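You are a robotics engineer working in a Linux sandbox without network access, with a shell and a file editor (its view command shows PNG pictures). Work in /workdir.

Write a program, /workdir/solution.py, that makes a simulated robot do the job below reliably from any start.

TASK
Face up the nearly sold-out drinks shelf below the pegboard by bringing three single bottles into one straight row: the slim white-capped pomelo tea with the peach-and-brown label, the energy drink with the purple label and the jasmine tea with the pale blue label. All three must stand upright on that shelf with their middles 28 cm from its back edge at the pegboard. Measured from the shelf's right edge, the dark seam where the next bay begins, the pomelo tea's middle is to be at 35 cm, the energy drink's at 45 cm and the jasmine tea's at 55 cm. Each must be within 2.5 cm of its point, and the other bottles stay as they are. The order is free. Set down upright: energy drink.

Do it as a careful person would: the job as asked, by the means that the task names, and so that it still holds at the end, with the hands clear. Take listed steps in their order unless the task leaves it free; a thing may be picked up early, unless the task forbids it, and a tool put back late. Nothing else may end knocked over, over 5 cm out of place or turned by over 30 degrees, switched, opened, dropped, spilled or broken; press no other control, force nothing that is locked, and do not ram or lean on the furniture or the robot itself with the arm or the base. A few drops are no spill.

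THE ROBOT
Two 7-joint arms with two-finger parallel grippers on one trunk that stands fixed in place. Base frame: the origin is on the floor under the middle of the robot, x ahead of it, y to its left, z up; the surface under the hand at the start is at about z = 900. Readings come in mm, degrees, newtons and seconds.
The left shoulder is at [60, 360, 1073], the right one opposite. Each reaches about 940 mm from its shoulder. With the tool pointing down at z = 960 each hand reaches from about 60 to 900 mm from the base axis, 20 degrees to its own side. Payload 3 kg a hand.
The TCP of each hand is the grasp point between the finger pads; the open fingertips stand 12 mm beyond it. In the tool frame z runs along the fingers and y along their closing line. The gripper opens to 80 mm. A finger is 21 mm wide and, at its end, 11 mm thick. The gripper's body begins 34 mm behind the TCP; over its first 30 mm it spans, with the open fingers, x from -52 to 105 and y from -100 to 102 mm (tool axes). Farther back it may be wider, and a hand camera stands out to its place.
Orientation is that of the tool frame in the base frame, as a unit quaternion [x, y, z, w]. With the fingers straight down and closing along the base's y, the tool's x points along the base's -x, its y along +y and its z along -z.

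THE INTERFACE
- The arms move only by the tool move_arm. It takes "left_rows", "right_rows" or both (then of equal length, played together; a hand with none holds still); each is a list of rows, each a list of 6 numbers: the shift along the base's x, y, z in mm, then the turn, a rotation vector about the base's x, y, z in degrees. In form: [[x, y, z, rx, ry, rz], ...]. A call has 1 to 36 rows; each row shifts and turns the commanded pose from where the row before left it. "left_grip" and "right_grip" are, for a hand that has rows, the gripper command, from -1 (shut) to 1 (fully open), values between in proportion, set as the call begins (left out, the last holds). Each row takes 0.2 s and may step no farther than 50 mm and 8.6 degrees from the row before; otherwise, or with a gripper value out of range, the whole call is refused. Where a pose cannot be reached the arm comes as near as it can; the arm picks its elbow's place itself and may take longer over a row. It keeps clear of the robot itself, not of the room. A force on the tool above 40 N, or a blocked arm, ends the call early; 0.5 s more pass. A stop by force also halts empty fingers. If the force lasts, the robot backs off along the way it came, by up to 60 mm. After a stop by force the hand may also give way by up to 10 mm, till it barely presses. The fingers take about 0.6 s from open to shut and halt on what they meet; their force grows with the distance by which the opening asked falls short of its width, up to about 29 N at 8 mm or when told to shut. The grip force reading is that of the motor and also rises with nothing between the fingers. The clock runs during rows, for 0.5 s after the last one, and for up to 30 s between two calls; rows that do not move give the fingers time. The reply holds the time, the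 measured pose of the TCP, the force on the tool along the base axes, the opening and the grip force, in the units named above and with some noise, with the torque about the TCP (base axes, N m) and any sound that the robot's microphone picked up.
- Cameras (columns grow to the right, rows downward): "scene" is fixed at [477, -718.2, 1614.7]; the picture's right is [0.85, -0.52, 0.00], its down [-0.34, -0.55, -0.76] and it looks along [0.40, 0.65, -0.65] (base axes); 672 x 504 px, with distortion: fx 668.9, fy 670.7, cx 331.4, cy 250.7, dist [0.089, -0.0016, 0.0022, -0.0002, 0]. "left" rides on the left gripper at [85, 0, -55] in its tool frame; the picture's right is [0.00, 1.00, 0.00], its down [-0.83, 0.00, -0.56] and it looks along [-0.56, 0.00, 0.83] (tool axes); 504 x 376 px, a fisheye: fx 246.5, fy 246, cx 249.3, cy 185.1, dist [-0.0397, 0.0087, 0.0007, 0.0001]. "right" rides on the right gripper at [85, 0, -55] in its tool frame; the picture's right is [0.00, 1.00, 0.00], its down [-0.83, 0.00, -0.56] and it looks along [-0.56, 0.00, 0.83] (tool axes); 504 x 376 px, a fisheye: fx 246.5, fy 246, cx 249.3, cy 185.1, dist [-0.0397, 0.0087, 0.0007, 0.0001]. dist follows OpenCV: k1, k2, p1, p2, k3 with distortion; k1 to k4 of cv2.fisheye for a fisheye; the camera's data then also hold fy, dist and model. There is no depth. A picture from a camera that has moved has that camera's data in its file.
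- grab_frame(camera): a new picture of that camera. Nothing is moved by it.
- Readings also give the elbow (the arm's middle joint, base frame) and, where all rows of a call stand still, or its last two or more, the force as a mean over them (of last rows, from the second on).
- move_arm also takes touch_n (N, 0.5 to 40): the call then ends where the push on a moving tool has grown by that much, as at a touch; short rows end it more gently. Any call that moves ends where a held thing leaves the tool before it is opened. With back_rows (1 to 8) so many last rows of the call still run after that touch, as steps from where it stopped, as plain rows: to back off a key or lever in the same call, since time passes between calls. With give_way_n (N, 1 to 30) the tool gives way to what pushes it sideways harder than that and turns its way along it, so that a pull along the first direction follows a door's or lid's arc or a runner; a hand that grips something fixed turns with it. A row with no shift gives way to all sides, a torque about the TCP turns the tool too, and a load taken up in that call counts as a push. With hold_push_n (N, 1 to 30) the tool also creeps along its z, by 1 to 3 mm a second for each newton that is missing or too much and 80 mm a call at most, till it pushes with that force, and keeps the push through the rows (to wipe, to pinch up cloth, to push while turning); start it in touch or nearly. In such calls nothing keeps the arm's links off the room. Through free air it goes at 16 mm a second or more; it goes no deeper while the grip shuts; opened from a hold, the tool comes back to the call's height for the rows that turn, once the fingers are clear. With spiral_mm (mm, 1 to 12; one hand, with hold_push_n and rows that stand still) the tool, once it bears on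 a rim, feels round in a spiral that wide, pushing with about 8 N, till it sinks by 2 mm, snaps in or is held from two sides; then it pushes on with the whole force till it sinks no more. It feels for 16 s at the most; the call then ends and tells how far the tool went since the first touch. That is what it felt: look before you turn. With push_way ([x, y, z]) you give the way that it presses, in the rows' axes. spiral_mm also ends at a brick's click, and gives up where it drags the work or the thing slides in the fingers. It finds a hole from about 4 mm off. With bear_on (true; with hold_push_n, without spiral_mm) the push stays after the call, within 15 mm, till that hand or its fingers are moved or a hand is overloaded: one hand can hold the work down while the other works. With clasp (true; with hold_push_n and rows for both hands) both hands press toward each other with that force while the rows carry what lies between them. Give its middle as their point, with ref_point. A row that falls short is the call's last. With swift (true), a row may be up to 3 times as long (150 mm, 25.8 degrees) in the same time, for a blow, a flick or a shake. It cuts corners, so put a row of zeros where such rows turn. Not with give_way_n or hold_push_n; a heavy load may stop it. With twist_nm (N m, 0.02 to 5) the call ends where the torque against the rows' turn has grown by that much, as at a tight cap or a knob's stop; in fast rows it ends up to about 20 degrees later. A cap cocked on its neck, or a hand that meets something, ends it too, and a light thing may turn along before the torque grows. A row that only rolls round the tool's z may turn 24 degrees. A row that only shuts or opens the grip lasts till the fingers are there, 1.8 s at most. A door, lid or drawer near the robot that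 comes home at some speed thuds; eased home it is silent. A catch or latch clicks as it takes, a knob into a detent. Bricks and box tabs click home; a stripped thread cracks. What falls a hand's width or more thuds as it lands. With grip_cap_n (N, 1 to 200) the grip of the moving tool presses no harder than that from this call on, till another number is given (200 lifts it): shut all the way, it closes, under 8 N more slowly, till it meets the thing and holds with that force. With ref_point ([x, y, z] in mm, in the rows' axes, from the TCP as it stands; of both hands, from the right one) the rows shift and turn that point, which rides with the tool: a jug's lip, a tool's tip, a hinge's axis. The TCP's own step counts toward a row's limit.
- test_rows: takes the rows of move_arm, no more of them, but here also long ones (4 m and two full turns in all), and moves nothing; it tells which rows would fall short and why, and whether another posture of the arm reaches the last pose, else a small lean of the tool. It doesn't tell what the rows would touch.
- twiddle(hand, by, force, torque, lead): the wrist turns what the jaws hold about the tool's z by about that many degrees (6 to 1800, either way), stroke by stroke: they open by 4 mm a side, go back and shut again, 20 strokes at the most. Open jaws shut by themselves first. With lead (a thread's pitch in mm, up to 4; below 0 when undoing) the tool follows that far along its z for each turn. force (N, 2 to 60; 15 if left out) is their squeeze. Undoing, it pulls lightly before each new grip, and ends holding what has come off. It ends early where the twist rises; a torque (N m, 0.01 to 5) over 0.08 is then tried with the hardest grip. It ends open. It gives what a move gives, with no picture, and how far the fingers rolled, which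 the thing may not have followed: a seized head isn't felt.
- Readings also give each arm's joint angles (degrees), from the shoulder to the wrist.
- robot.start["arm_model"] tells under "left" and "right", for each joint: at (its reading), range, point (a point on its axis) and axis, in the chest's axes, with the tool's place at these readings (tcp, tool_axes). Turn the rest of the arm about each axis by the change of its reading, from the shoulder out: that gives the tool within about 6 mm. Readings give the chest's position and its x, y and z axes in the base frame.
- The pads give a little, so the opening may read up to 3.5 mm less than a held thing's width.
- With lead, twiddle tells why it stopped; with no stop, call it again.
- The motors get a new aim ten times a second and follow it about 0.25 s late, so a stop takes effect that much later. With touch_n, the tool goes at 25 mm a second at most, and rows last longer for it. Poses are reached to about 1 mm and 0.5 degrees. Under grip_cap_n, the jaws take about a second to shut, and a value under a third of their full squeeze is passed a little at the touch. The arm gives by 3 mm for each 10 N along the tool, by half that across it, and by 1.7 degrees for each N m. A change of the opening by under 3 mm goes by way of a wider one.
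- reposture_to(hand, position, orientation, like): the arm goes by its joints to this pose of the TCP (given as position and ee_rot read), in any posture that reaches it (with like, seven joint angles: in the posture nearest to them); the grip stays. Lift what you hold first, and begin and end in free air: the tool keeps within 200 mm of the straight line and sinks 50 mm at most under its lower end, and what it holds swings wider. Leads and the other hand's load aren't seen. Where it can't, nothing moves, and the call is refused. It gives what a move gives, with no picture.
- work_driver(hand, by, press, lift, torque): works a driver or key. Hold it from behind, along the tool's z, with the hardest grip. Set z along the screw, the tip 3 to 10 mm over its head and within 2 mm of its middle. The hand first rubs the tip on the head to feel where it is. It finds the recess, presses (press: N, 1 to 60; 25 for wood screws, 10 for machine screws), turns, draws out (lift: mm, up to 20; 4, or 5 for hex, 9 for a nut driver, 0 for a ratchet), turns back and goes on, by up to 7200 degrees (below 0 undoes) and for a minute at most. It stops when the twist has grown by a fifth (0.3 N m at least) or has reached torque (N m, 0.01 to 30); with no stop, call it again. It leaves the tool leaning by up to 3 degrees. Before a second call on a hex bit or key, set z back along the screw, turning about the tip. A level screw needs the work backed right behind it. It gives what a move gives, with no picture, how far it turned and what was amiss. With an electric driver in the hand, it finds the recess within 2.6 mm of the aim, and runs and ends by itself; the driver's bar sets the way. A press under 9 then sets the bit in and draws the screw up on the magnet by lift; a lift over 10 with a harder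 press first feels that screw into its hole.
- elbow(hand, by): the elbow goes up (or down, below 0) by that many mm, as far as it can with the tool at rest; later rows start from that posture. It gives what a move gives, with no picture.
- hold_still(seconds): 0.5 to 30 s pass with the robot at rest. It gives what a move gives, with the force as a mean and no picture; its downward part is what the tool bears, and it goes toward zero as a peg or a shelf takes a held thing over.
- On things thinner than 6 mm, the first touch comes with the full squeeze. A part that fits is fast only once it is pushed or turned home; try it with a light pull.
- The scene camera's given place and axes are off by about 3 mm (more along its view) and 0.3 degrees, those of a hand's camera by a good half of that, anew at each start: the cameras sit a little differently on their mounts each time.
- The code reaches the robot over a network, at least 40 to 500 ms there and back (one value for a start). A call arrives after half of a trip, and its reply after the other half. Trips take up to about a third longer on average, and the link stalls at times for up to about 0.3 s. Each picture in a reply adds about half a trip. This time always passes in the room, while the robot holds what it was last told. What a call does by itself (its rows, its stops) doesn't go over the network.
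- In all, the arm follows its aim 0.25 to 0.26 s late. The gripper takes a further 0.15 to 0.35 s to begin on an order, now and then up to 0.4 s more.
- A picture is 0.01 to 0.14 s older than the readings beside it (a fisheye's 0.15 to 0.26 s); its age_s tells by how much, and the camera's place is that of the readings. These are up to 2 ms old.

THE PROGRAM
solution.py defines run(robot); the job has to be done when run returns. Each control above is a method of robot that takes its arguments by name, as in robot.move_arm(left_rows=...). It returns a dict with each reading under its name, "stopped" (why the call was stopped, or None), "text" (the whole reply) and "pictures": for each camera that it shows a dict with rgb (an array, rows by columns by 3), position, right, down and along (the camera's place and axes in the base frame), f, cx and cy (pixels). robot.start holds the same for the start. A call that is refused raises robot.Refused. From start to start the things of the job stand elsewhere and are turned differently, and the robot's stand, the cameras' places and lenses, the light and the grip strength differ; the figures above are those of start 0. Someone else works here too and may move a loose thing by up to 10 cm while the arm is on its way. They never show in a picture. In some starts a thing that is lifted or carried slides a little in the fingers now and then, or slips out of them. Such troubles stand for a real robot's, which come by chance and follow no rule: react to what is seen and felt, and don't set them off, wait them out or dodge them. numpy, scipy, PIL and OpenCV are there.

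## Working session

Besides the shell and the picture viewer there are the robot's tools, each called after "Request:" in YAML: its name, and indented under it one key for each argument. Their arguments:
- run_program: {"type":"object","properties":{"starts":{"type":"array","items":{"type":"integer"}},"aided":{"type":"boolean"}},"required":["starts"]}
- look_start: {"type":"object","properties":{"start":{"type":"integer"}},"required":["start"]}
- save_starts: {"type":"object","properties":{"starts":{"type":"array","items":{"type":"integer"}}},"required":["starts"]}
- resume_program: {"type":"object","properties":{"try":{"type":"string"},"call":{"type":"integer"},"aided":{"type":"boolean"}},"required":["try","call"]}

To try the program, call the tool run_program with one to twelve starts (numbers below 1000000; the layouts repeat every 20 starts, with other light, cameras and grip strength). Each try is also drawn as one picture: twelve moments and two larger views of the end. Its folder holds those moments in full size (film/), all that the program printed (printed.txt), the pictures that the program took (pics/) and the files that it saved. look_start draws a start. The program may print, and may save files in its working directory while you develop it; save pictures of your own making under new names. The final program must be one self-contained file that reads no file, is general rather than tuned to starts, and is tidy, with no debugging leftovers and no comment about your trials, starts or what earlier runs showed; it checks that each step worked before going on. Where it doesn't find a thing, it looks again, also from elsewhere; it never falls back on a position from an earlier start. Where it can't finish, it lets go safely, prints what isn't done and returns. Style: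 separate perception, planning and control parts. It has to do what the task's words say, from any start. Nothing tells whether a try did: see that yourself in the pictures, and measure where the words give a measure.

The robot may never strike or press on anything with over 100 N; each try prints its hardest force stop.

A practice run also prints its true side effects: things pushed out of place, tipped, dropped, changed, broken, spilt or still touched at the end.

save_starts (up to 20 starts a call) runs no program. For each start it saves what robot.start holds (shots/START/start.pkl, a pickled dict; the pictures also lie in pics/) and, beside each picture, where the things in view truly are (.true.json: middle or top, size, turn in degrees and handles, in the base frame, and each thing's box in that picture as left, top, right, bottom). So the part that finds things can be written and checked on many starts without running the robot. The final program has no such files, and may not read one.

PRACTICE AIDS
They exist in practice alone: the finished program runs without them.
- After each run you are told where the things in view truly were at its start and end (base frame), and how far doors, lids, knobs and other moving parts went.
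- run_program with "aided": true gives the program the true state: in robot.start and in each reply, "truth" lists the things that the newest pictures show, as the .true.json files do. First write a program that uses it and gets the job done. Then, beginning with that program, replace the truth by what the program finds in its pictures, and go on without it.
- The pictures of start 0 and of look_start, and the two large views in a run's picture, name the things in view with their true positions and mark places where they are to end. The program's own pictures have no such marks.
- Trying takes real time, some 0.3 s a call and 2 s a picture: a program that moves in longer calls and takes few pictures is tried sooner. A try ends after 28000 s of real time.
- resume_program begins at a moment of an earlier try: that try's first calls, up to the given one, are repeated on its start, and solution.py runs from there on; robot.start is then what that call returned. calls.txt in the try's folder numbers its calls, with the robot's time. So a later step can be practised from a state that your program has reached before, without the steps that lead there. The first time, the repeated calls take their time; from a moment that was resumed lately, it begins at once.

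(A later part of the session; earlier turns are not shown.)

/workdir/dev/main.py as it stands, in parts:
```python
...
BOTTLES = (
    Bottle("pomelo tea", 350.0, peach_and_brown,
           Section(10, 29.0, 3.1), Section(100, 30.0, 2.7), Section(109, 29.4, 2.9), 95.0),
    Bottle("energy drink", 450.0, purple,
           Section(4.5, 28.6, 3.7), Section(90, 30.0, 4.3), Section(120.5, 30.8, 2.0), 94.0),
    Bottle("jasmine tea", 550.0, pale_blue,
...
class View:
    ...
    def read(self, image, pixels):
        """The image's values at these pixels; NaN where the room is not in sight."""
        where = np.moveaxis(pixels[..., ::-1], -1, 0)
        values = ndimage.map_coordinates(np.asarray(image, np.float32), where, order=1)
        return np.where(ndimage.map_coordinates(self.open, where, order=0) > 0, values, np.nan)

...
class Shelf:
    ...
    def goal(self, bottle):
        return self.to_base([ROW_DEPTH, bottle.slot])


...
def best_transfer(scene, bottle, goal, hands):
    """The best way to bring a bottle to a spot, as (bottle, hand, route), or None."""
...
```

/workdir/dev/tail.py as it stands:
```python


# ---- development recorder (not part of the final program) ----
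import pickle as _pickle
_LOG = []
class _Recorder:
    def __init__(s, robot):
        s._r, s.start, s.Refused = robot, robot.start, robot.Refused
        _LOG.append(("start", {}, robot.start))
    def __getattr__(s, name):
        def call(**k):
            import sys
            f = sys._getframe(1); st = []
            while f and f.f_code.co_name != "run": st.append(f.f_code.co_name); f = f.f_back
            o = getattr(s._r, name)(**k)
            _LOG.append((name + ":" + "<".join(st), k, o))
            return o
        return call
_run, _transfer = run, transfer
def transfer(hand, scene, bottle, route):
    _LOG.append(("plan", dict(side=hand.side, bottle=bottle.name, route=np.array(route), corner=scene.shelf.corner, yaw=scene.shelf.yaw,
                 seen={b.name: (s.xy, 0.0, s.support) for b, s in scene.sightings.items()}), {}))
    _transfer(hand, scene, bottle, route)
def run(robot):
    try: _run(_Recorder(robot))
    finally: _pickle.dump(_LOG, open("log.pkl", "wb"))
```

View /workdir/runs/009_start163/film.png

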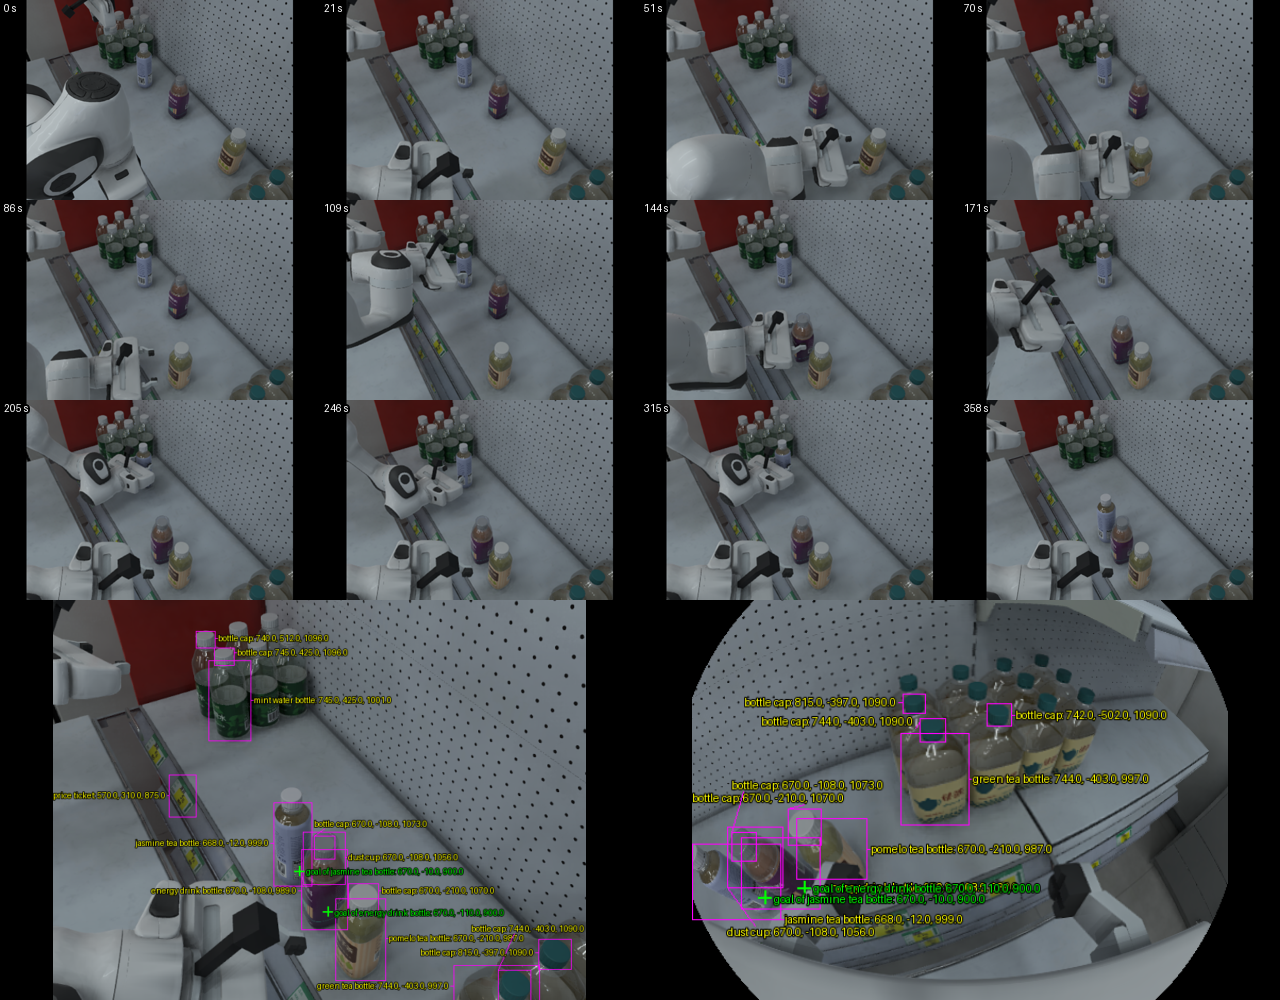

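```bash
cd /workdir/dev; for s in 100 121 142 184 205 226 247 268 289 310 331; do echo "== $s"; python3 lg.py ../runs/009_start$s | cut -c1-250 | sed 's/array//g'; done
```

```text
== 100
16 PLAN pomelo tea right pick [ 835. -346.  995.  -24.    0.] so 150 draw 0 place [-24.] {'p': (([ 841., -348.]), 0, 0.94), 'e': (([827., -70.]), 0, 0.89), 'j': (([812., 155.]), 0, 0.93)}
44 PLAN energy drink right pick [821. -67. 994. -18.   0.] so 150 draw 0 place [-24.] {'p': (([ 674., -307.]), 0, 0.84), 'e': (([827., -69.]), 0, 0.89), 'j': (([812., 155.]), 0, 0.93)}
72 PLAN jasmine tea right pick [ 805.  153. 1002.   18.    0.] so 150 draw 0 place [-24.] {'p': (([ 674., -307.]), 0, 0.85), 'e': (([ 672., -208.]), 0, 0.74), 'j': (([812., 155.]), 0, 0.93)}
== 121
16 PLAN pomelo tea right pick [ 831. -296.  995.  -24.    0.] so 150 draw 0 place [-24.] {'p': (([ 838., -299.]), 0, 0.93), 'e': (([825., -21.]), 0, 0.92), 'j': (([763., 190.]), 0, 0.88)}
44 PLAN energy drink right pick [818. -19. 994. -12.   0.] so 150 draw 0 place [-24.] {'p': (([ 671., -258.]), 0, 0.84), 'e': (([824., -21.]), 0, 0.9), 'j': (([764., 190.]), 0, 0.88)}
72 PLAN jasmine tea left pick [ 757.  189. 1002.   12.    0.] so 150 draw 0 place [-8.] {'p': (([ 671., -258.]), 0, 0.73), 'e': (([ 673., -160.]), 0, 0.86), 'j': (([764., 190.]), 0, 0.89)}
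== 142
16 PLAN pomelo tea right pick [ 832. -298.  995.  -24.    0.] so 150 draw 0 place [-24.] {'p': (([ 839., -300.]), 0, 0.94), 'e': (([824., -20.]), 0, 0.92), 'j': (([766., 220.]), 0, 0.94)}
44 PLAN energy drink right pick [818. -18. 994. -12.   0.] so 150 draw 0 place [-24.] {'p': (([ 671., -261.]), 0, 0.84), 'e': (([825., -20.]), 0, 0.92), 'j': (([767., 220.]), 0, 0.93)}
72 PLAN jasmine tea left pick [ 760.  218. 1002.   12.    0.] so 150 draw 0 place [-8.] {'p': (([ 670., -261.]), 0, 0.81), 'e': (([ 672., -166.]), 0, 0.89), 'j': (([767., 220.]), 0, 0.93)}
== 184
16 PLAN pomelo tea right pick [ 886. -246.  995.  -24.    0.] so 150 draw 0 place [-24.] {'p': (([ 893., -249.]), 0, 0.94), 'e': (([879.,  31.]), 0, 0.93), 'j': (([872., 292.]), 0, 0.9)}
44 PLAN energy drink right pick [872.  31. 994.  -0.   0.] so 150 draw 0 place [-24.] {'p': (([ 724., -211.]), 0, 0.89), 'e': (([879.,  31.]), 0, 0.92), 'j': (([872., 292.]), 0, 0.9)}
72 PLAN jasmine tea left pick [ 865.  289. 1002.   30.    0.] so 150 draw 0 place [-8.] {'p': (([ 724., -211.]), 0, 0.81), 'e': (([ 723., -110.]), 0, 0.89), 'j': (([872., 293.]), 0, 0.9)}
== 205
16 PLAN pomelo tea right pick [ 835. -293.  995.  -24.    0.] so 150 draw 0 place [-24.] {'p': (([ 842., -296.]), 0, 0.94), 'e': (([828., -17.]), 0, 0.9), 'j': (([771., 240.]), 0, 0.94)}
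44 PLAN energy drink right pick [821. -16. 994. -12.   0.] so 150 draw 0 place [-24.] {'p': (([ 673., -252.]), 0, 0.92), 'e': (([828., -17.]), 0, 0.9), 'j': (([771., 240.]), 0, 0.96)}
72 PLAN jasmine tea left pick [ 765.  237. 1002.   18.    0.] so 150 draw 0 place [-16.] {'p': (([ 673., -253.]), 0, 0.91), 'e': (([ 675., -153.]), 0, 0.83), 'j': (([772., 239.]), 0, 0.94)}
94 PLAN jasmine tea left pick [ 764.  237. 1002.   12.    0.] so 150 draw 0 place [-16.] {'p': (([ 673., -252.]), 0, 0.89), 'e': (([ 675., -153.]), 0, 0.84), 'j': (([771., 239.]), 0, 0.97)}
== 226
16 PLAN pomelo tea right pick [ 884. -295.  995.  -25.    0.] so 150 draw 0 place [-25.] {'p': (([ 890., -298.]), 0, 0.94), 'e': (([877., -20.]), 0, 0.92), 'j': (([821., 239.]), 0, 0.94)}
44 PLAN energy drink right pick [870. -18. 994. -13.   0.] so 150 draw 0 place [-25.] {'p': (([ 719., -255.]), 0, 0.91), 'e': (([877., -19.]), 0, 0.92), 'j': (([821., 239.]), 0, 0.93)}
74 PLAN jasmine tea left pick [ 814.  237. 1002.   17.    0.] so 150 draw 0 place [-9.] {'p': (([ 719., -256.]), 0, 0.88), 'e': (([ 715., -163.]), 0, 0.88), 'j': (([821., 239.]), 0, 0.93)}
== 247
16 PLAN pomelo tea right pick [ 831. -297.  995.  -25.    0.] so 150 draw 0 place [-25.] {'p': (([ 837., -300.]), 0, 0.94), 'e': (([824., -21.]), 0, 0.88), 'j': (([764., 251.]), 0, 0.93)}
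46 PLAN energy drink right pick [817. -20. 994. -13.   0.] so 150 draw 0 place [-25.] {'p': (([ 662., -262.]), 0, 0.94), 'e': (([824., -21.]), 0, 0.89), 'j': (([764., 251.]), 0, 0.91)}
68 PLAN energy drink right pick [816. -18. 994. -13.   0.] so 150 draw 0 place [-25.] {'p': (([ 662., -260.]), 0, 0.82), 'e': (([822., -19.]), 0, 0.85), 'j': (([764., 251.]), 0, 0.93)}
96 PLAN jasmine tea left pick [ 758.  248. 1002.   23.    0.] so 150 draw 0 place [-9.] {'p': (([ 662., -260.]), 0, 0.78), 'e': (([ 665., -165.]), 0, 0.85), 'j': (([764., 251.]), 0, 0.92)}
118 PLAN jasmine tea left pick [ 757.  247. 1002.   23.    0.] so 150 draw 0 place [-9.] {'p': (([ 662., -260.]), 0, 0.8), 'e': (([ 666., -164.]), 0, 0.83), 'j': (([764., 250.]), 0, 0.93)}
== 268
16 PLAN pomelo tea right pick [ 833. -292.  995.  -25.    0.] so 150 draw 0 place [-25.] {'p': (([ 839., -295.]), 0, 0.94), 'e': (([826., -18.]), 0, 0.9), 'j': (([769., 254.]), 0, 0.88)}
44 PLAN energy drink right pick [819. -16. 994. -13.   0.] so 150 draw 0 place [-25.] {'p': (([ 669., -252.]), 0, 0.91), 'e': (([825., -18.]), 0, 0.88), 'j': (([769., 254.]), 0, 0.88)}
72 PLAN jasmine tea left pick [ 763.  251. 1002.   23.    0.] so 150 draw 0 place [-9.] {'p': (([ 669., -252.]), 0, 0.9), 'e': (([ 666., -155.]), 0, 0.87), 'j': (([769., 254.]), 0, 0.88)}
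== 289
16 PLAN pomelo tea right pick [ 884. -344.  995.  -24.    0.] so 150 draw 0 place [-24.] {'p': (([ 890., -347.]), 0, 0.96), 'e': (([876., -67.]), 0, 0.9), 'j': (([811., 203.]), 0, 0.89)}
44 PLAN energy drink right pick [870. -65. 994. -18.   0.] so 150 draw 0 place [-24.] {'p': (([ 728., -304.]), 0, 0.9), 'e': (([877., -67.]), 0, 0.89), 'j': (([811., 203.]), 0, 0.88)}
72 PLAN jasmine tea right pick [ 804.  201. 1002.   18.    0.] so 80 draw 0 place [-24.] {'p': (([ 728., -303.]), 0, 0.86), 'e': (([ 726., -203.]), 0, 0.85), 'j': (([811., 203.]), 0, 0.88)}
== 310
16 PLAN pomelo tea right pick [ 828. -297.  995.  -24.    0.] so 150 draw 0 place [-24.] {'p': (([ 834., -300.]), 0, 0.94), 'e': (([822., -23.]), 0, 0.8), 'j': (([777., 268.]), 0, 0.71)}
44 PLAN energy drink right pick [815. -21. 994. -12.   0.] so 150 draw 0 place [-24.] {'p': (([ 663., -259.]), 0, 0.86), 'e': (([822., -23.]), 0, 0.79), 'j': (([777., 268.]), 0, 0.72)}
74 PLAN jasmine tea left pick [ 772.  264. 1002.   42.    0.] so 150 draw 0 place [-8.] {'p': (([ 663., -259.]), 0, 0.84), 'e': (([ 664., -165.]), 0, 0.87), 'j': (([777., 268.]), 0, 0.73)}
== 331
16 PLAN pomelo tea right pick [ 837. -294.  995.  -23.    0.] so 150 draw 0 place [-23.] {'p': (([ 844., -297.]), 0, 0.94), 'e': (([829., -18.]), 0, 0.84), 'j': (([815., 181.]), 0, 0.85)}
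44 PLAN energy drink right pick [822. -17. 994. -11.   0.] so 150 draw 0 place [-23.] {'p': (([ 678., -254.]), 0, 0.88), 'e': (([829., -18.]), 0, 0.85), 'j': (([815., 181.]), 0, 0.86)}
72 PLAN jasmine tea right pick [ 809.  179. 1002.   19.    0.] so 150 draw 0 place [-23.] {'p': (([ 678., -255.]), 0, 0.8), 'e': (([ 676., -154.]), 0, 0.79), 'j': (([815., 181.]), 0, 0.84)}
```

```bash
cd /workdir/dev; python3 lg.py ../runs/009_start247 54 66 | cut -c1-200 | grep -v PLAN; echo; python3 lg.py ../runs/009_start247 104 118 | cut -c1-200| grep -v PLAN; echo;  python3 lg.py ../runs/009_start205 80 94 | cut -c1-200| grep -v PLAN; ls ../runs/009_start205; cat ../runs/009_start205/printed.txt
```

```text
54 go<carry 143.7 r [815. -20. 994.] F[0.29, -0.06, 0.27] g79.5 q[  23.   46.   12.   84. -128.   61.  -44.]  
55 move_arm:set_fingers<carry 146.1 r [815. -20. 994.] F[0.08, 0.28, 1.76] g63.1 q[  23.   46.   12.   84. -128.   61.  -44.]  
56 go<carry 149.0 r [ 815.  -18. 1016.] F[1.2, 1.09, 1.8] g62.1 q[  23.   44.   12.   85. -128.   60.  -45.]  
57 hold_still:weigh<carry 150.3 r [ 815.  -18. 1016.] F[1.69, 0.97, 2.62] g62.1 q[  23.   44.   12.   85. -128.   60.  -45.]  
58 hold_still:weigh<let_go 151.6 r [ 815.  -18. 1016.] F[1.51, 0.91, 2.79] g62.1 q[  23.   44.   12.   85. -128.   60.  -45.]  
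59 move_arm:set_fingers<let_go 155.2 r [ 815.  -19. 1016.] F[-0.08, 0.09, -0.63] g80.0 q[  23.   44.   12.   85. -128.   60.  -45.]  
60 let_go 158.2 r [ 742.   -2. 1013.] F[0.2, 0.29, 0.04] g80.0 q[  26.   36.   13.   99. -125.   67.  -41.]  
61 go<rest 161.0 r [ 743.   -4. 1180.] F[-0.3, 0.05, -0.34] g80.0 q[ 20.  21.  17.  93. -97.  48. -71.]  
62 go<rest 166.0 r [ 498. -339. 1216.] F[-0.24, 0.36, 0.01] g80.0 q[  5. -44.  -2. 155. -88.  25. -84.]  
63 grab_frame:look<survey 166.0 
64 grab_frame:look<survey 166.0 
65 go<survey 170.5 r [ 501. -109. 1215.] F[-0.15, -0.1, 0.3] g80.0 q[ 20. -30.  10. 143. -72.  24. -91.]  
66 grab_frame:look<survey 170.5 

104 go<carry 279.6 l [ 758.  249. 1005.] F[0.0, -0.02, -0.11] g80.1 q[   2.   25.   16.  117. -135.   66.  -32.]  
105 move_arm:set_fingers<carry 282.0 l [ 758.  249. 1006.] F[-0.15, 0.35, 0.11] g58.6 q[   2.   25.   16.  117. -135.   66.  -32.]  
106 go<carry 284.9 l [ 759.  248. 1022.] F[-0.77, 1.0, 1.93] g59.6 q[   2.   24.   16.  116. -134.   64.  -33.]  
107 hold_still:weigh<carry 286.2 l [ 759.  248. 1022.] F[-0.47, 0.88, 2.46] g59.6 q[   2.   24.   16.  116. -134.   64.  -33.]  
108 hold_still:weigh<let_go 287.5 l [ 759.  248. 1022.] F[-0.79, 0.58, 2.56] g59.5 q[   2.   24.   16.  116. -134.   64.  -33.]  
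109 move_arm:set_fingers<let_go 289.9 l [ 759.  248. 1020.] F[0.02, 0.26, 0.62] g79.7 q[   2.   24.   16.  116. -134.   64.  -33.]  
110 let_go 292.8 l [ 690.  218. 1021.] F[-0.19, -0.1, 0.26] g79.7 q[   6.   16.   19.  128. -129.   69.  -31.]  
111 go<rest 295.6 l [ 692.  216. 1180.] F[-0.36, 0.14, 0.25] g79.7 q[   2.   -1.   17.  120. -101.   42.  -62.]  
112 go<rest 299.0 l [ 498.  323. 1216.] F[0.23, 0.05, 0.36] g79.7 q[ -1. -44.   5. 155. -84.  22. -83.]  
113 grab_frame:look<survey 299.0 
114 grab_frame:look<survey 299.0 
115 go<survey 303.4 r [ 500. -110. 1214.] F[0.24, 0.02, 0.17] g80.1 q[ 26. -29.   5. 143. -74.  27. -90.]  
116 grab_frame:look<survey 303.4 
117 go<rest<survey 307.5 r [ 502. -342. 1216.] F[0.03, -0.26, -0.04] g80.1 q[ 11. -43.  -6. 154. -91.  28. -83.]  

80 go<carry 209.4 l [ 765.  235. 1003.] F[0.06, 0.06, 0.02] g80.0 q[   4.   26.   14.  116. -140.   62.  -29.]  
81 move_arm:set_fingers<carry 211.8 l [ 765.  236. 1003.] F[-0.13, 0.19, 0.02] g60.3 q[   4.   26.   14.  116. -140.   62.  -29.]  
82 go<carry 214.8 l [ 765.  235. 1023.] F[0.3, 0.96, -0.09] g60.6 q[   4.   24.   14.  116. -139.   60.  -30.]  
83 hold_still:weigh<carry 216.0 l [ 765.  235. 1023.] F[0.01, 0.74, -0.44] g60.6 q[   4.   24.   14.  116. -139.   60.  -30.]  
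84 hold_still:weigh<let_go 217.3 l [ 765.  235. 1023.] F[0.08, 0.52, -0.18] g60.6 q[   4.   24.   14.  116. -139.   60.  -30.]  
85 move_arm:set_fingers<let_go 220.3 l [ 765.  235. 1023.] F[0.13, 0.25, -0.33] g79.5 q[   4.   24.   14.  116. -139.   60.  -30.]  
86 let_go 223.2 l [ 694.  211. 1022.] F[-0.08, 0.31, 0.07] g79.5 q[   7.   16.   16.  128. -135.   65.  -29.]  
87 go<rest 226.0 l [ 694.  212. 1180.] F[-0.08, 0.25, 0.38] g79.5 q[   3.   -1.   14.  120. -106.   35.  -60.]  
88 go<rest 229.4 l [ 500.  320. 1214.] F[0.08, -0.23, 0.01] g79.5 q[  2. -43.   4. 154. -86.  24. -82.]  
89 grab_frame:look<survey 229.4 
90 grab_frame:look<survey 229.4 
91 go<survey 233.7 r [ 501. -110. 1215.] F[0.16, 0.47, 0.1] g80.0 q[ 25. -29.   6. 143. -74.  26. -90.]  
92 grab_frame:look<survey 233.7 
93 go<rest<survey 237.6 r [ 500. -340. 1216.] F[-0.26, -0.11, 0.03] g80.0 q[ 11. -44.  -6. 155. -91.  28. -82.]  
calls.txt
film
film.png
log.pkl
pics
printed.txt
solution.py
jasmine tea: it has slipped; looking again
done: the pomelo tea stands 3 mm from its point
done: the energy drink stands 3 mm from its point
done: the jasmine tea stands 4 mm from its point
```

```bash
cd /workdir/dev; cat > tail3.py <<'EOF'


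# ---- development test: stale sightings, as if a bottle had been moved after the survey ----
_plan_transfer, _check_scene = plan_transfer, check_scene
_STALE = {0: np.array([-40.0, 70.0]), 1: np.array([-60.0, -50.0]), 2: np.array([-20.0, -80.0])}
_state = {"stale": set(), "looks": 0, "abort": {0: 3, 1: 2, 2: 3}}
def transfer(hand, scene, bottle, route, _t=transfer):
    i = BOTTLES.index(bottle)
    _state["looks"] = 0
    if i not in _state["stale"]:
        _state["stale"].add(i)
        s = dict(scene.sightings); s[bottle] = replace(s[bottle], xy=s[bottle].xy + _STALE[i])
        fake = replace(scene, sightings=s)
        plan = best_transfer(fake, bottle, scene.shelf.goal(bottle), _state["hands"])
        if plan:
            print("test: stale position for", bottle.name)
            return _t(plan[1], fake, bottle, plan[2])
    _t(hand, scene, bottle, route)
def plan_transfer(scene, hands):
    _state["hands"] = hands
    return _plan_transfer(scene, hands)
def check_scene(hand, scene, bottle):
    _state["looks"] += 1
    i = BOTTLES.index(bottle)
    if _state["abort"].get(i) == _state["looks"]:
        del _state["abort"][i]
        print("test: abort at look", _state["looks"])
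        s = dict(scene.sightings); s[bottle] = replace(s[bottle], xy=s[bottle].xy + _STALE[i])
        scene = replace(scene, sightings=s)
    return _check_scene(hand, scene, bottle)
EOF
cat main.py tail.py tail3.py > ../solution.py
```

```text
(no output)
```

Request:
run_program:
  starts: [10,17]
  aided: true

```text
start 10: the program ran to its end; ended at 427 s after 163 calls; force stops 0; side effects: none; picture: runs/010_start10/film.png
truly, at the start (base frame, mm): pomelo tea bottle middle [837.0, -299.0, 987.0], turned -86.0 degrees; drinks counter top [568.0, -10.0, 900.0], turned -90.0 degrees; energy drink bottle middle [825.0, -21.0, 989.0], turned -85.0 degrees; jasmine tea bottle middle [779.0, 264.0, 999.0], turned 98.0 degrees; bottle cap middle [744.0, -453.0, 1090.0], turned -93.0 degrees; bottle cap middle [837.0, -299.0, 1070.0], turned -86.0 degrees; bottle cap middle [779.0, 264.0, 1093.0], turned 98.0 degrees; price ticket middle [570.0, -288.0, 875.0], turned -90.0 degrees; price ticket middle [570.0, 260.0, 875.0], turned -90.0 degrees; clear ticket flap middle [533.0, -5.0, 897.0], turned to -0.0 degrees (shut 0.0, open 105.0); bottle cap middle [745.0, 375.0, 1096.0], turned -80.0 degrees; bottle cap middle [815.0, -447.0, 1090.0], turned -90.0 degrees; green tea bottle middle [744.0, -453.0, 997.0], turned -93.0 degrees; bottle cap middle [742.0, -552.0, 1090.0], turned -92.0 degrees; price ticket middle [570.0, -23.0, 875.0], turned -90.0 degrees; mint water bottle middle [745.0, 375.0, 1001.0], turned -80.0 degrees
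truly, at the end (base frame, mm): pomelo tea bottle middle [662.0, -259.0, 987.0], turned -87.0 degrees; drinks counter top [568.0, -10.0, 900.0], turned -90.0 degrees; energy drink bottle middle [665.0, -158.0, 989.0], turned -97.0 degrees; jasmine tea bottle middle [668.0, -58.0, 999.0], turned 67.0 degrees; bottle cap middle [662.0, -259.0, 1070.0], turned -87.0 degrees; green power key middle [645.0, 546.0, 1220.0], slid to -0.0 (shut 0.0, open 4.0); bottle cap middle [745.0, 375.0, 1096.0], turned -80.0 degrees; bottle cap middle [665.0, -158.0, 1073.0], turned -97.0 degrees; dust cup middle [665.0, -158.0, 1056.0], turned -97.0 degrees; bottle cap middle [744.0, -453.0, 1090.0], turned -93.0 degrees; bottle cap middle [740.0, 462.0, 1096.0], turned -95.0 degrees; mint water bottle middle [745.0, 375.0, 1001.0], turned -80.0 degrees; bottle cap middle [742.0, -552.0, 1090.0], turned -92.0 degrees; bottle cap middle [824.0, 378.0, 1096.0], turned -110.0 degrees; bottle cap middle [668.0, -58.0, 1093.0], turned 67.0 degrees; price ticket middle [570.0, -288.0, 875.0], turned -90.0 degrees
truly, parts that move: clear ticket flap turns from 0 (shut) to 105 (open) degrees: -0 at the start, -0 to -0 on the way, -0 at the end; green power key slides from 0 (shut) to 4 (open) mm: -0 at the start, -0 to -0 on the way, -0 at the end
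test: stale position for pomelo tea
pomelo tea: it is not where it stood; looking again
test: abort at look 3
pomelo tea: it is not where it stood; looking again
test: stale position for energy drink
energy drink: it is not where it stood; looking again
test: abort at look 2
energy drink: it is not where it stood; looking again
test: stale position for jasmine tea
jasmine tea: it is not where it stood; looking again
test: abort at look 3
jasmine tea: it is not where it stood; looking again
done: the pomelo tea stands 1 mm from its point
done: the energy drink stands 3 mm from its point
done: the jasmine tea stands 2 mm from its point

start 17: the program ran to its end; ended at 551 s after 206 calls; force stops 0; side effects: none; picture: runs/010_start17/film.png
truly, at the start (base frame, mm): pomelo tea bottle middle [837.0, -349.0, 987.0], turned -86.0 degrees; drinks counter top [568.0, -60.0, 900.0], turned -90.0 degrees; energy drink bottle middle [825.0, -71.0, 989.0], turned -85.0 degrees; jasmine tea bottle middle [783.0, 197.0, 999.0], turned -159.0 degrees; bottle cap middle [783.0, 197.0, 1093.0], turned -159.0 degrees; bottle cap middle [745.0, 325.0, 1096.0], turned -80.0 degrees; clear ticket flap middle [533.0, -55.0, 897.0], turned to -0.0 degrees (shut 0.0, open 105.0); bottle cap middle [825.0, -71.0, 1073.0], turned -85.0 degrees; price ticket middle [570.0, 210.0, 875.0], turned -90.0 degrees; dust cup middle [825.0, -71.0, 1056.0], turned -85.0 degrees; price ticket middle [570.0, -73.0, 875.0], turned -90.0 degrees; mint water bottle middle [745.0, 325.0, 1001.0], turned -80.0 degrees; bottle cap middle [824.0, 328.0, 1096.0], turned -110.0 degrees; bottle cap middle [740.0, 412.0, 1096.0], turned -95.0 degrees; mint water bottle middle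 [824.0, 328.0, 1001.0], turned -110.0 degrees; mint water bottle middle [740.0, 412.0, 1001.0], turned -95.0 degrees
truly, at the end (base frame, mm): pomelo tea bottle middle [668.0, -308.0, 987.0], turned -86.0 degrees; energy drink bottle middle [667.0, -206.0, 989.0], turned -96.0 degrees; jasmine tea bottle middle [666.0, -105.0, 999.0], turned 158.0 degrees; bottle cap middle [668.0, -308.0, 1070.0], turned -86.0 degrees; green power key middle [645.0, 496.0, 1220.0], slid to -0.0 (shut 0.0, open 4.0); bottle cap middle [667.0, -206.0, 1073.0], turned -96.0 degrees; dust cup middle [667.0, -206.0, 1056.0], turned -96.0 degrees; bottle cap middle [745.0, 325.0, 1096.0], turned -80.0 degrees; bottle cap middle [740.0, 412.0, 1096.0], turned -95.0 degrees; bottle cap middle [666.0, -105.0, 1093.0], turned 158.0 degrees; bottle cap middle [744.0, -503.0, 1090.0], turned -93.0 degrees; mint water bottle middle [745.0, 325.0, 1001.0], turned -80.0 degrees; bottle cap middle [824.0, 328.0, 1096.0], turned -110.0 degrees; price ticket middle [570.0, -338.0, 875.0], turned -90.0 degrees; mint water bottle middle [740.0, 412.0, 1001.0], turned -95.0 degrees; price ticket middle [570.0, 380.0, 875.0], turned -90.0 degrees
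truly, parts that move: clear ticket flap turns from 0 (shut) to 105 (open) degrees: -0 at the start, -0 to -0 on the way, -0 at the end; green power key slides from 0 (shut) to 4 (open) mm: -0 at the start, -0 to -0 on the way, -0 at the end
test: stale position for pomelo tea
pomelo tea: it is not where it stood; looking again
test: abort at look 3
pomelo tea: it is not where it stood; looking again
test: stale position for energy drink
energy drink: it is not where it stood; looking again
test: abort at look 2
energy drink: it is not where it stood; looking again
energy drink: the right hand did not reach its aim (stopped in row 3 (right hand): the force on the tool changed by as much as was asked; the commanded pose now lies on the row's line, as far along as the tool got); looking again
test: stale position for jasmine tea
jasmine tea: it is not where it stood; looking again
test: abort at look 3
jasmine tea: it is not where it stood; looking again
jasmine tea: it has slipped; looking again
done: the pomelo tea stands 1 mm from its point
done: the energy drink stands 6 mm from its point
done: the jasmine tea stands 4 mm from its point
```

```bash
cd /workdir/dev; python3 lg.py ../runs/010_start17 | cut -c1-200 | sed 's/array//g' | grep -v "grab_frame"; n=$(python3 lg.py ../runs/010_start17 | grep "stopped in row" | head -1 | cut -d' ' -f1); python3 lg.py ../runs/010_start17 $((n-6)) $((n+14)) | grep -v PLAN | cut -c1-210
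```

```text
16 PLAN pomelo tea right pick [ 790. -276.  995.  -24.    0.] so 150 draw 0 place [-24.] {'p': (([ 796., -279.]), 0, 0.94), 'e': (([825., -69.]), 0, 0.87), 'j': (([785., 201.]), 0, 0.79
25 PLAN pomelo tea right pick [ 830. -346.  995.  -24.    0.] so 150 draw 0 place [-24.] {'p': (([ 836., -348.]), 0, 0.94), 'e': (([828., -68.]), 0, 0.92), 'j': (([785., 201.]), 0, 0.79
40 PLAN pomelo tea right pick [ 830. -346.  995.  -24.    0.] so 150 draw 0 place [-24.] {'p': (([ 836., -349.]), 0, 0.94), 'e': (([825., -69.]), 0, 0.86), 'j': (([785., 200.]), 0, 0.83
68 PLAN energy drink right pick [ 761. -115.  994.  -24.    0.] so 150 draw 0 place [-24.] {'p': (([ 668., -307.]), 0, 0.85), 'e': (([ 767., -118.]), 0, 0.92), 'j': (([785., 201.]), 0, 
77 PLAN energy drink right pick [821. -65. 994. -18.   0.] so 150 draw 0 place [-24.] {'p': (([ 668., -307.]), 0, 0.85), 'e': (([828., -68.]), 0, 0.93), 'j': (([785., 201.]), 0, 0.77)}
89 PLAN energy drink right pick [818. -67. 994. -18.   0.] so 150 draw 0 place [-24.] {'p': (([ 668., -307.]), 0, 0.86), 'e': (([825., -70.]), 0, 0.85), 'j': (([785., 201.]), 0, 0.75)}
101 go<carry 259.0 r [ 808.  -78. 1016.] F[-0.4, 1.0, -0.1] g65.7 q[  14.   40.   20.   92. -128.   66.  -45.] stopped in row 3 (  E[815. -81. 989. -96.   0.]
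112 PLAN energy drink right pick [809. -77. 994. -24.   0.] so 150 draw 0 place [-24.] {'p': (([ 668., -307.]), 0, 0.83), 'e': (([815., -79.]), 0, 0.89), 'j': (([785., 201.]), 0, 0.8)}
144 PLAN jasmine tea right pick [ 758.  119. 1002.   12.    0.] so 150 draw 0 place [-24.] {'p': (([ 668., -307.]), 0, 0.82), 'e': (([ 664., -210.]), 0, 0.82), 'j': (([765., 121.]), 0, 
153 PLAN jasmine tea left pick [ 779.  197. 1002.   30.    0.] so 150 draw 0 place [-16.] {'p': (([ 668., -307.]), 0, 0.84), 'e': (([ 664., -210.]), 0, 0.83), 'j': (([785., 201.]), 0, 0
168 PLAN jasmine tea left pick [ 779.  198. 1002.   24.    0.] so 150 draw 0 place [-8.] {'p': (([ 668., -307.]), 0, 0.83), 'e': (([ 664., -211.]), 0, 0.83), 'j': (([785., 200.]), 0, 0.
190 PLAN jasmine tea left pick [ 779.  200. 1002.   30.    0.] so 150 draw 0 place [-8.] {'p': (([ 668., -306.]), 0, 0.84), 'e': (([ 665., -210.]), 0, 0.8), 'j': (([785., 204.]), 0, 0.8
95 hold_still:weigh<approach 246.9 r [754. -49. 995.] F[0.09, 0.16, -0.06] g79.3 q[  17.   38.   21.  101. -126.   73.  -42.]  
96 grab_frame:look<check_scene<check_ 246.9 
97 go<carry 251.5 r [816. -69. 993.] F[-0.01, 0.04, -0.15] g79.3 q[  14.   44.   20.   89. -130.   67.  -45.]  
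98 move_arm:set_fingers<carry 253.8 r [816. -69. 993.] F[0.02, 0.28, 0.03] g64.5 q[  14.   44.   20.   89. -130.   67.  -45.]  
99 go<carry 256.3 r [ 818.  -71. 1015.] F[-0.27, -0.45, -5.68] g64.5 q[  14.   42.   20.   89. -128.   65.  -47.]   E[ 827.  -73. 1011.  -85.    1.]
100 hold_still:weigh<carry 257.4 r [ 818.  -70. 1015.] F[-0.03, 0.05, -5.35] g64.5 q[  14.   42.   20.   89. -128.   65.  -47.]  
101 go<carry 259.0 r [ 808.  -78. 1016.] F[-0.4, 1.0, -0.1] g65.7 q[  14.   40.   20.   92. -128.   66.  -45.] stopped in row 3 (  E[815. -81. 989. -96.   0.]
102 hold_still:weigh<let_go 260.1 r [ 808.  -78. 1015.] F[-0.1, -0.12, -0.04] g62.2 q[  14.   40.   20.   93. -128.   66.  -45.]  
103 move_arm:set_fingers<let_go 262.2 r [ 808.  -78. 1015.] F[-0.1, -0.06, -0.07] g80.1 q[  14.   40.   20.   93. -128.   66.  -45.]  
104 let_go 265.0 r [ 738.  -55. 1015.] F[-0.06, -0.09, 0.1] g80.1 q[  17.   33.   21.  105. -124.   72.  -42.]  
105 go<rest 267.7 r [ 737.  -55. 1181.] F[-0.1, -0.01, 0.28] g80.1 q[ 10.  18.  25.  99. -97.  54. -70.]  
106 go<rest 272.2 r [ 499. -339. 1214.] F[-0.18, -0.14, 0.02] g80.1 q[ -2. -44.   3. 155. -87.  20. -82.]  
107 grab_frame:look<survey 272.2 
108 grab_frame:look<survey 272.2 
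109 go<survey 276.1 r [ 500. -110. 1214.] F[0.06, 0.18, -0.03] g80.1 q[ 14. -30.  14. 144. -69.  22. -93.]  
110 grab_frame:look<survey 276.1 
111 go<rest<survey 279.6 r [ 501. -340. 1216.] F[-0.15, 0.01, 0.06] g80.1 q[ -2. -43.   3. 154. -87.  20. -84.]  
113 go<approach 289.2 r [ 670.  -14. 1181.] F[0.08, -0.1, -0.21] g80.1 q[ 11.  16.  35. 103. -93.  69. -68.]  
114 grab_frame:look<check_scene<check_ 289.2 
115 go<approach 298.6 r [673. -14. 993.] F[-0.29, 0.05, -0.26] g80.1 q[  20.   35.   28.  108. -118.   86.  -42.]  
```

```bash
cd /workdir; cp dev/main.py solution.py; grep -n -i -E "truth|pickle|open\(|trial|earlier|debug|\bstarts?\b" solution.py | head -20; python3 - <<'EOF'
import ast,re
src=open('/workdir/solution.py').read();t=ast.parse(src)
names=set()
for n in ast.walk(t):
    if isinstance(n,(ast.FunctionDef,ast.ClassDef)): names.add(n.name)
    if isinstance(n,ast.alias): names.add((n.asname or n.name))
for n in t.body:
    if isinstance(n,ast.Assign): names|={x.id for x in n.targets if isinstance(x,ast.Name)}
print("used once only:",[n for n in names if len(re.findall(r'\b'+re.escape(n)+r'\b',src))<2])
EOF
wc -l solution.py; md5sum solution.py
```

```text
468:    def __init__(self, start, side):
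469:        model, chest = start["arm_model"][side], np.array(start["chest axes"])
471:        self.points = np.array(model["point"]) @ chest + start["chest position"]
474:        self.tcp = np.array(model["tcp"]) @ chest + start["chest position"]
565:def play_leg(model, joints, start, end, held, room_for):
568:    steps = int(np.linalg.norm((end - start) * [1, 1, 1, 4, 4], axis=1).max() / 20) + 1
570:        joints, reached = model.follow(joints, start + share * (end - start))
581:    joints, start = np.tile(hand.joints, (len(routes), 1)), np.tile(hand.pose, (len(routes), 1))
586:        played = play_leg(hand.model, joints[one], start[one], routes[one, leg], held, room_for)
592:        routes, costs, joints, start = routes[keep], costs[keep], joints[keep], routes[keep, leg]
660:        self.robot, self.side, self.reading = robot, side, robot.start
661:        self.model = ArmModel(robot.start, side)
704:        """Shifts and turns the tool with a soft start and end; gives why it stopped, or None."""
used once only: ['run']
869 solution.py
37fb272e58afb4515f76d943efc013c7  solution.py
```

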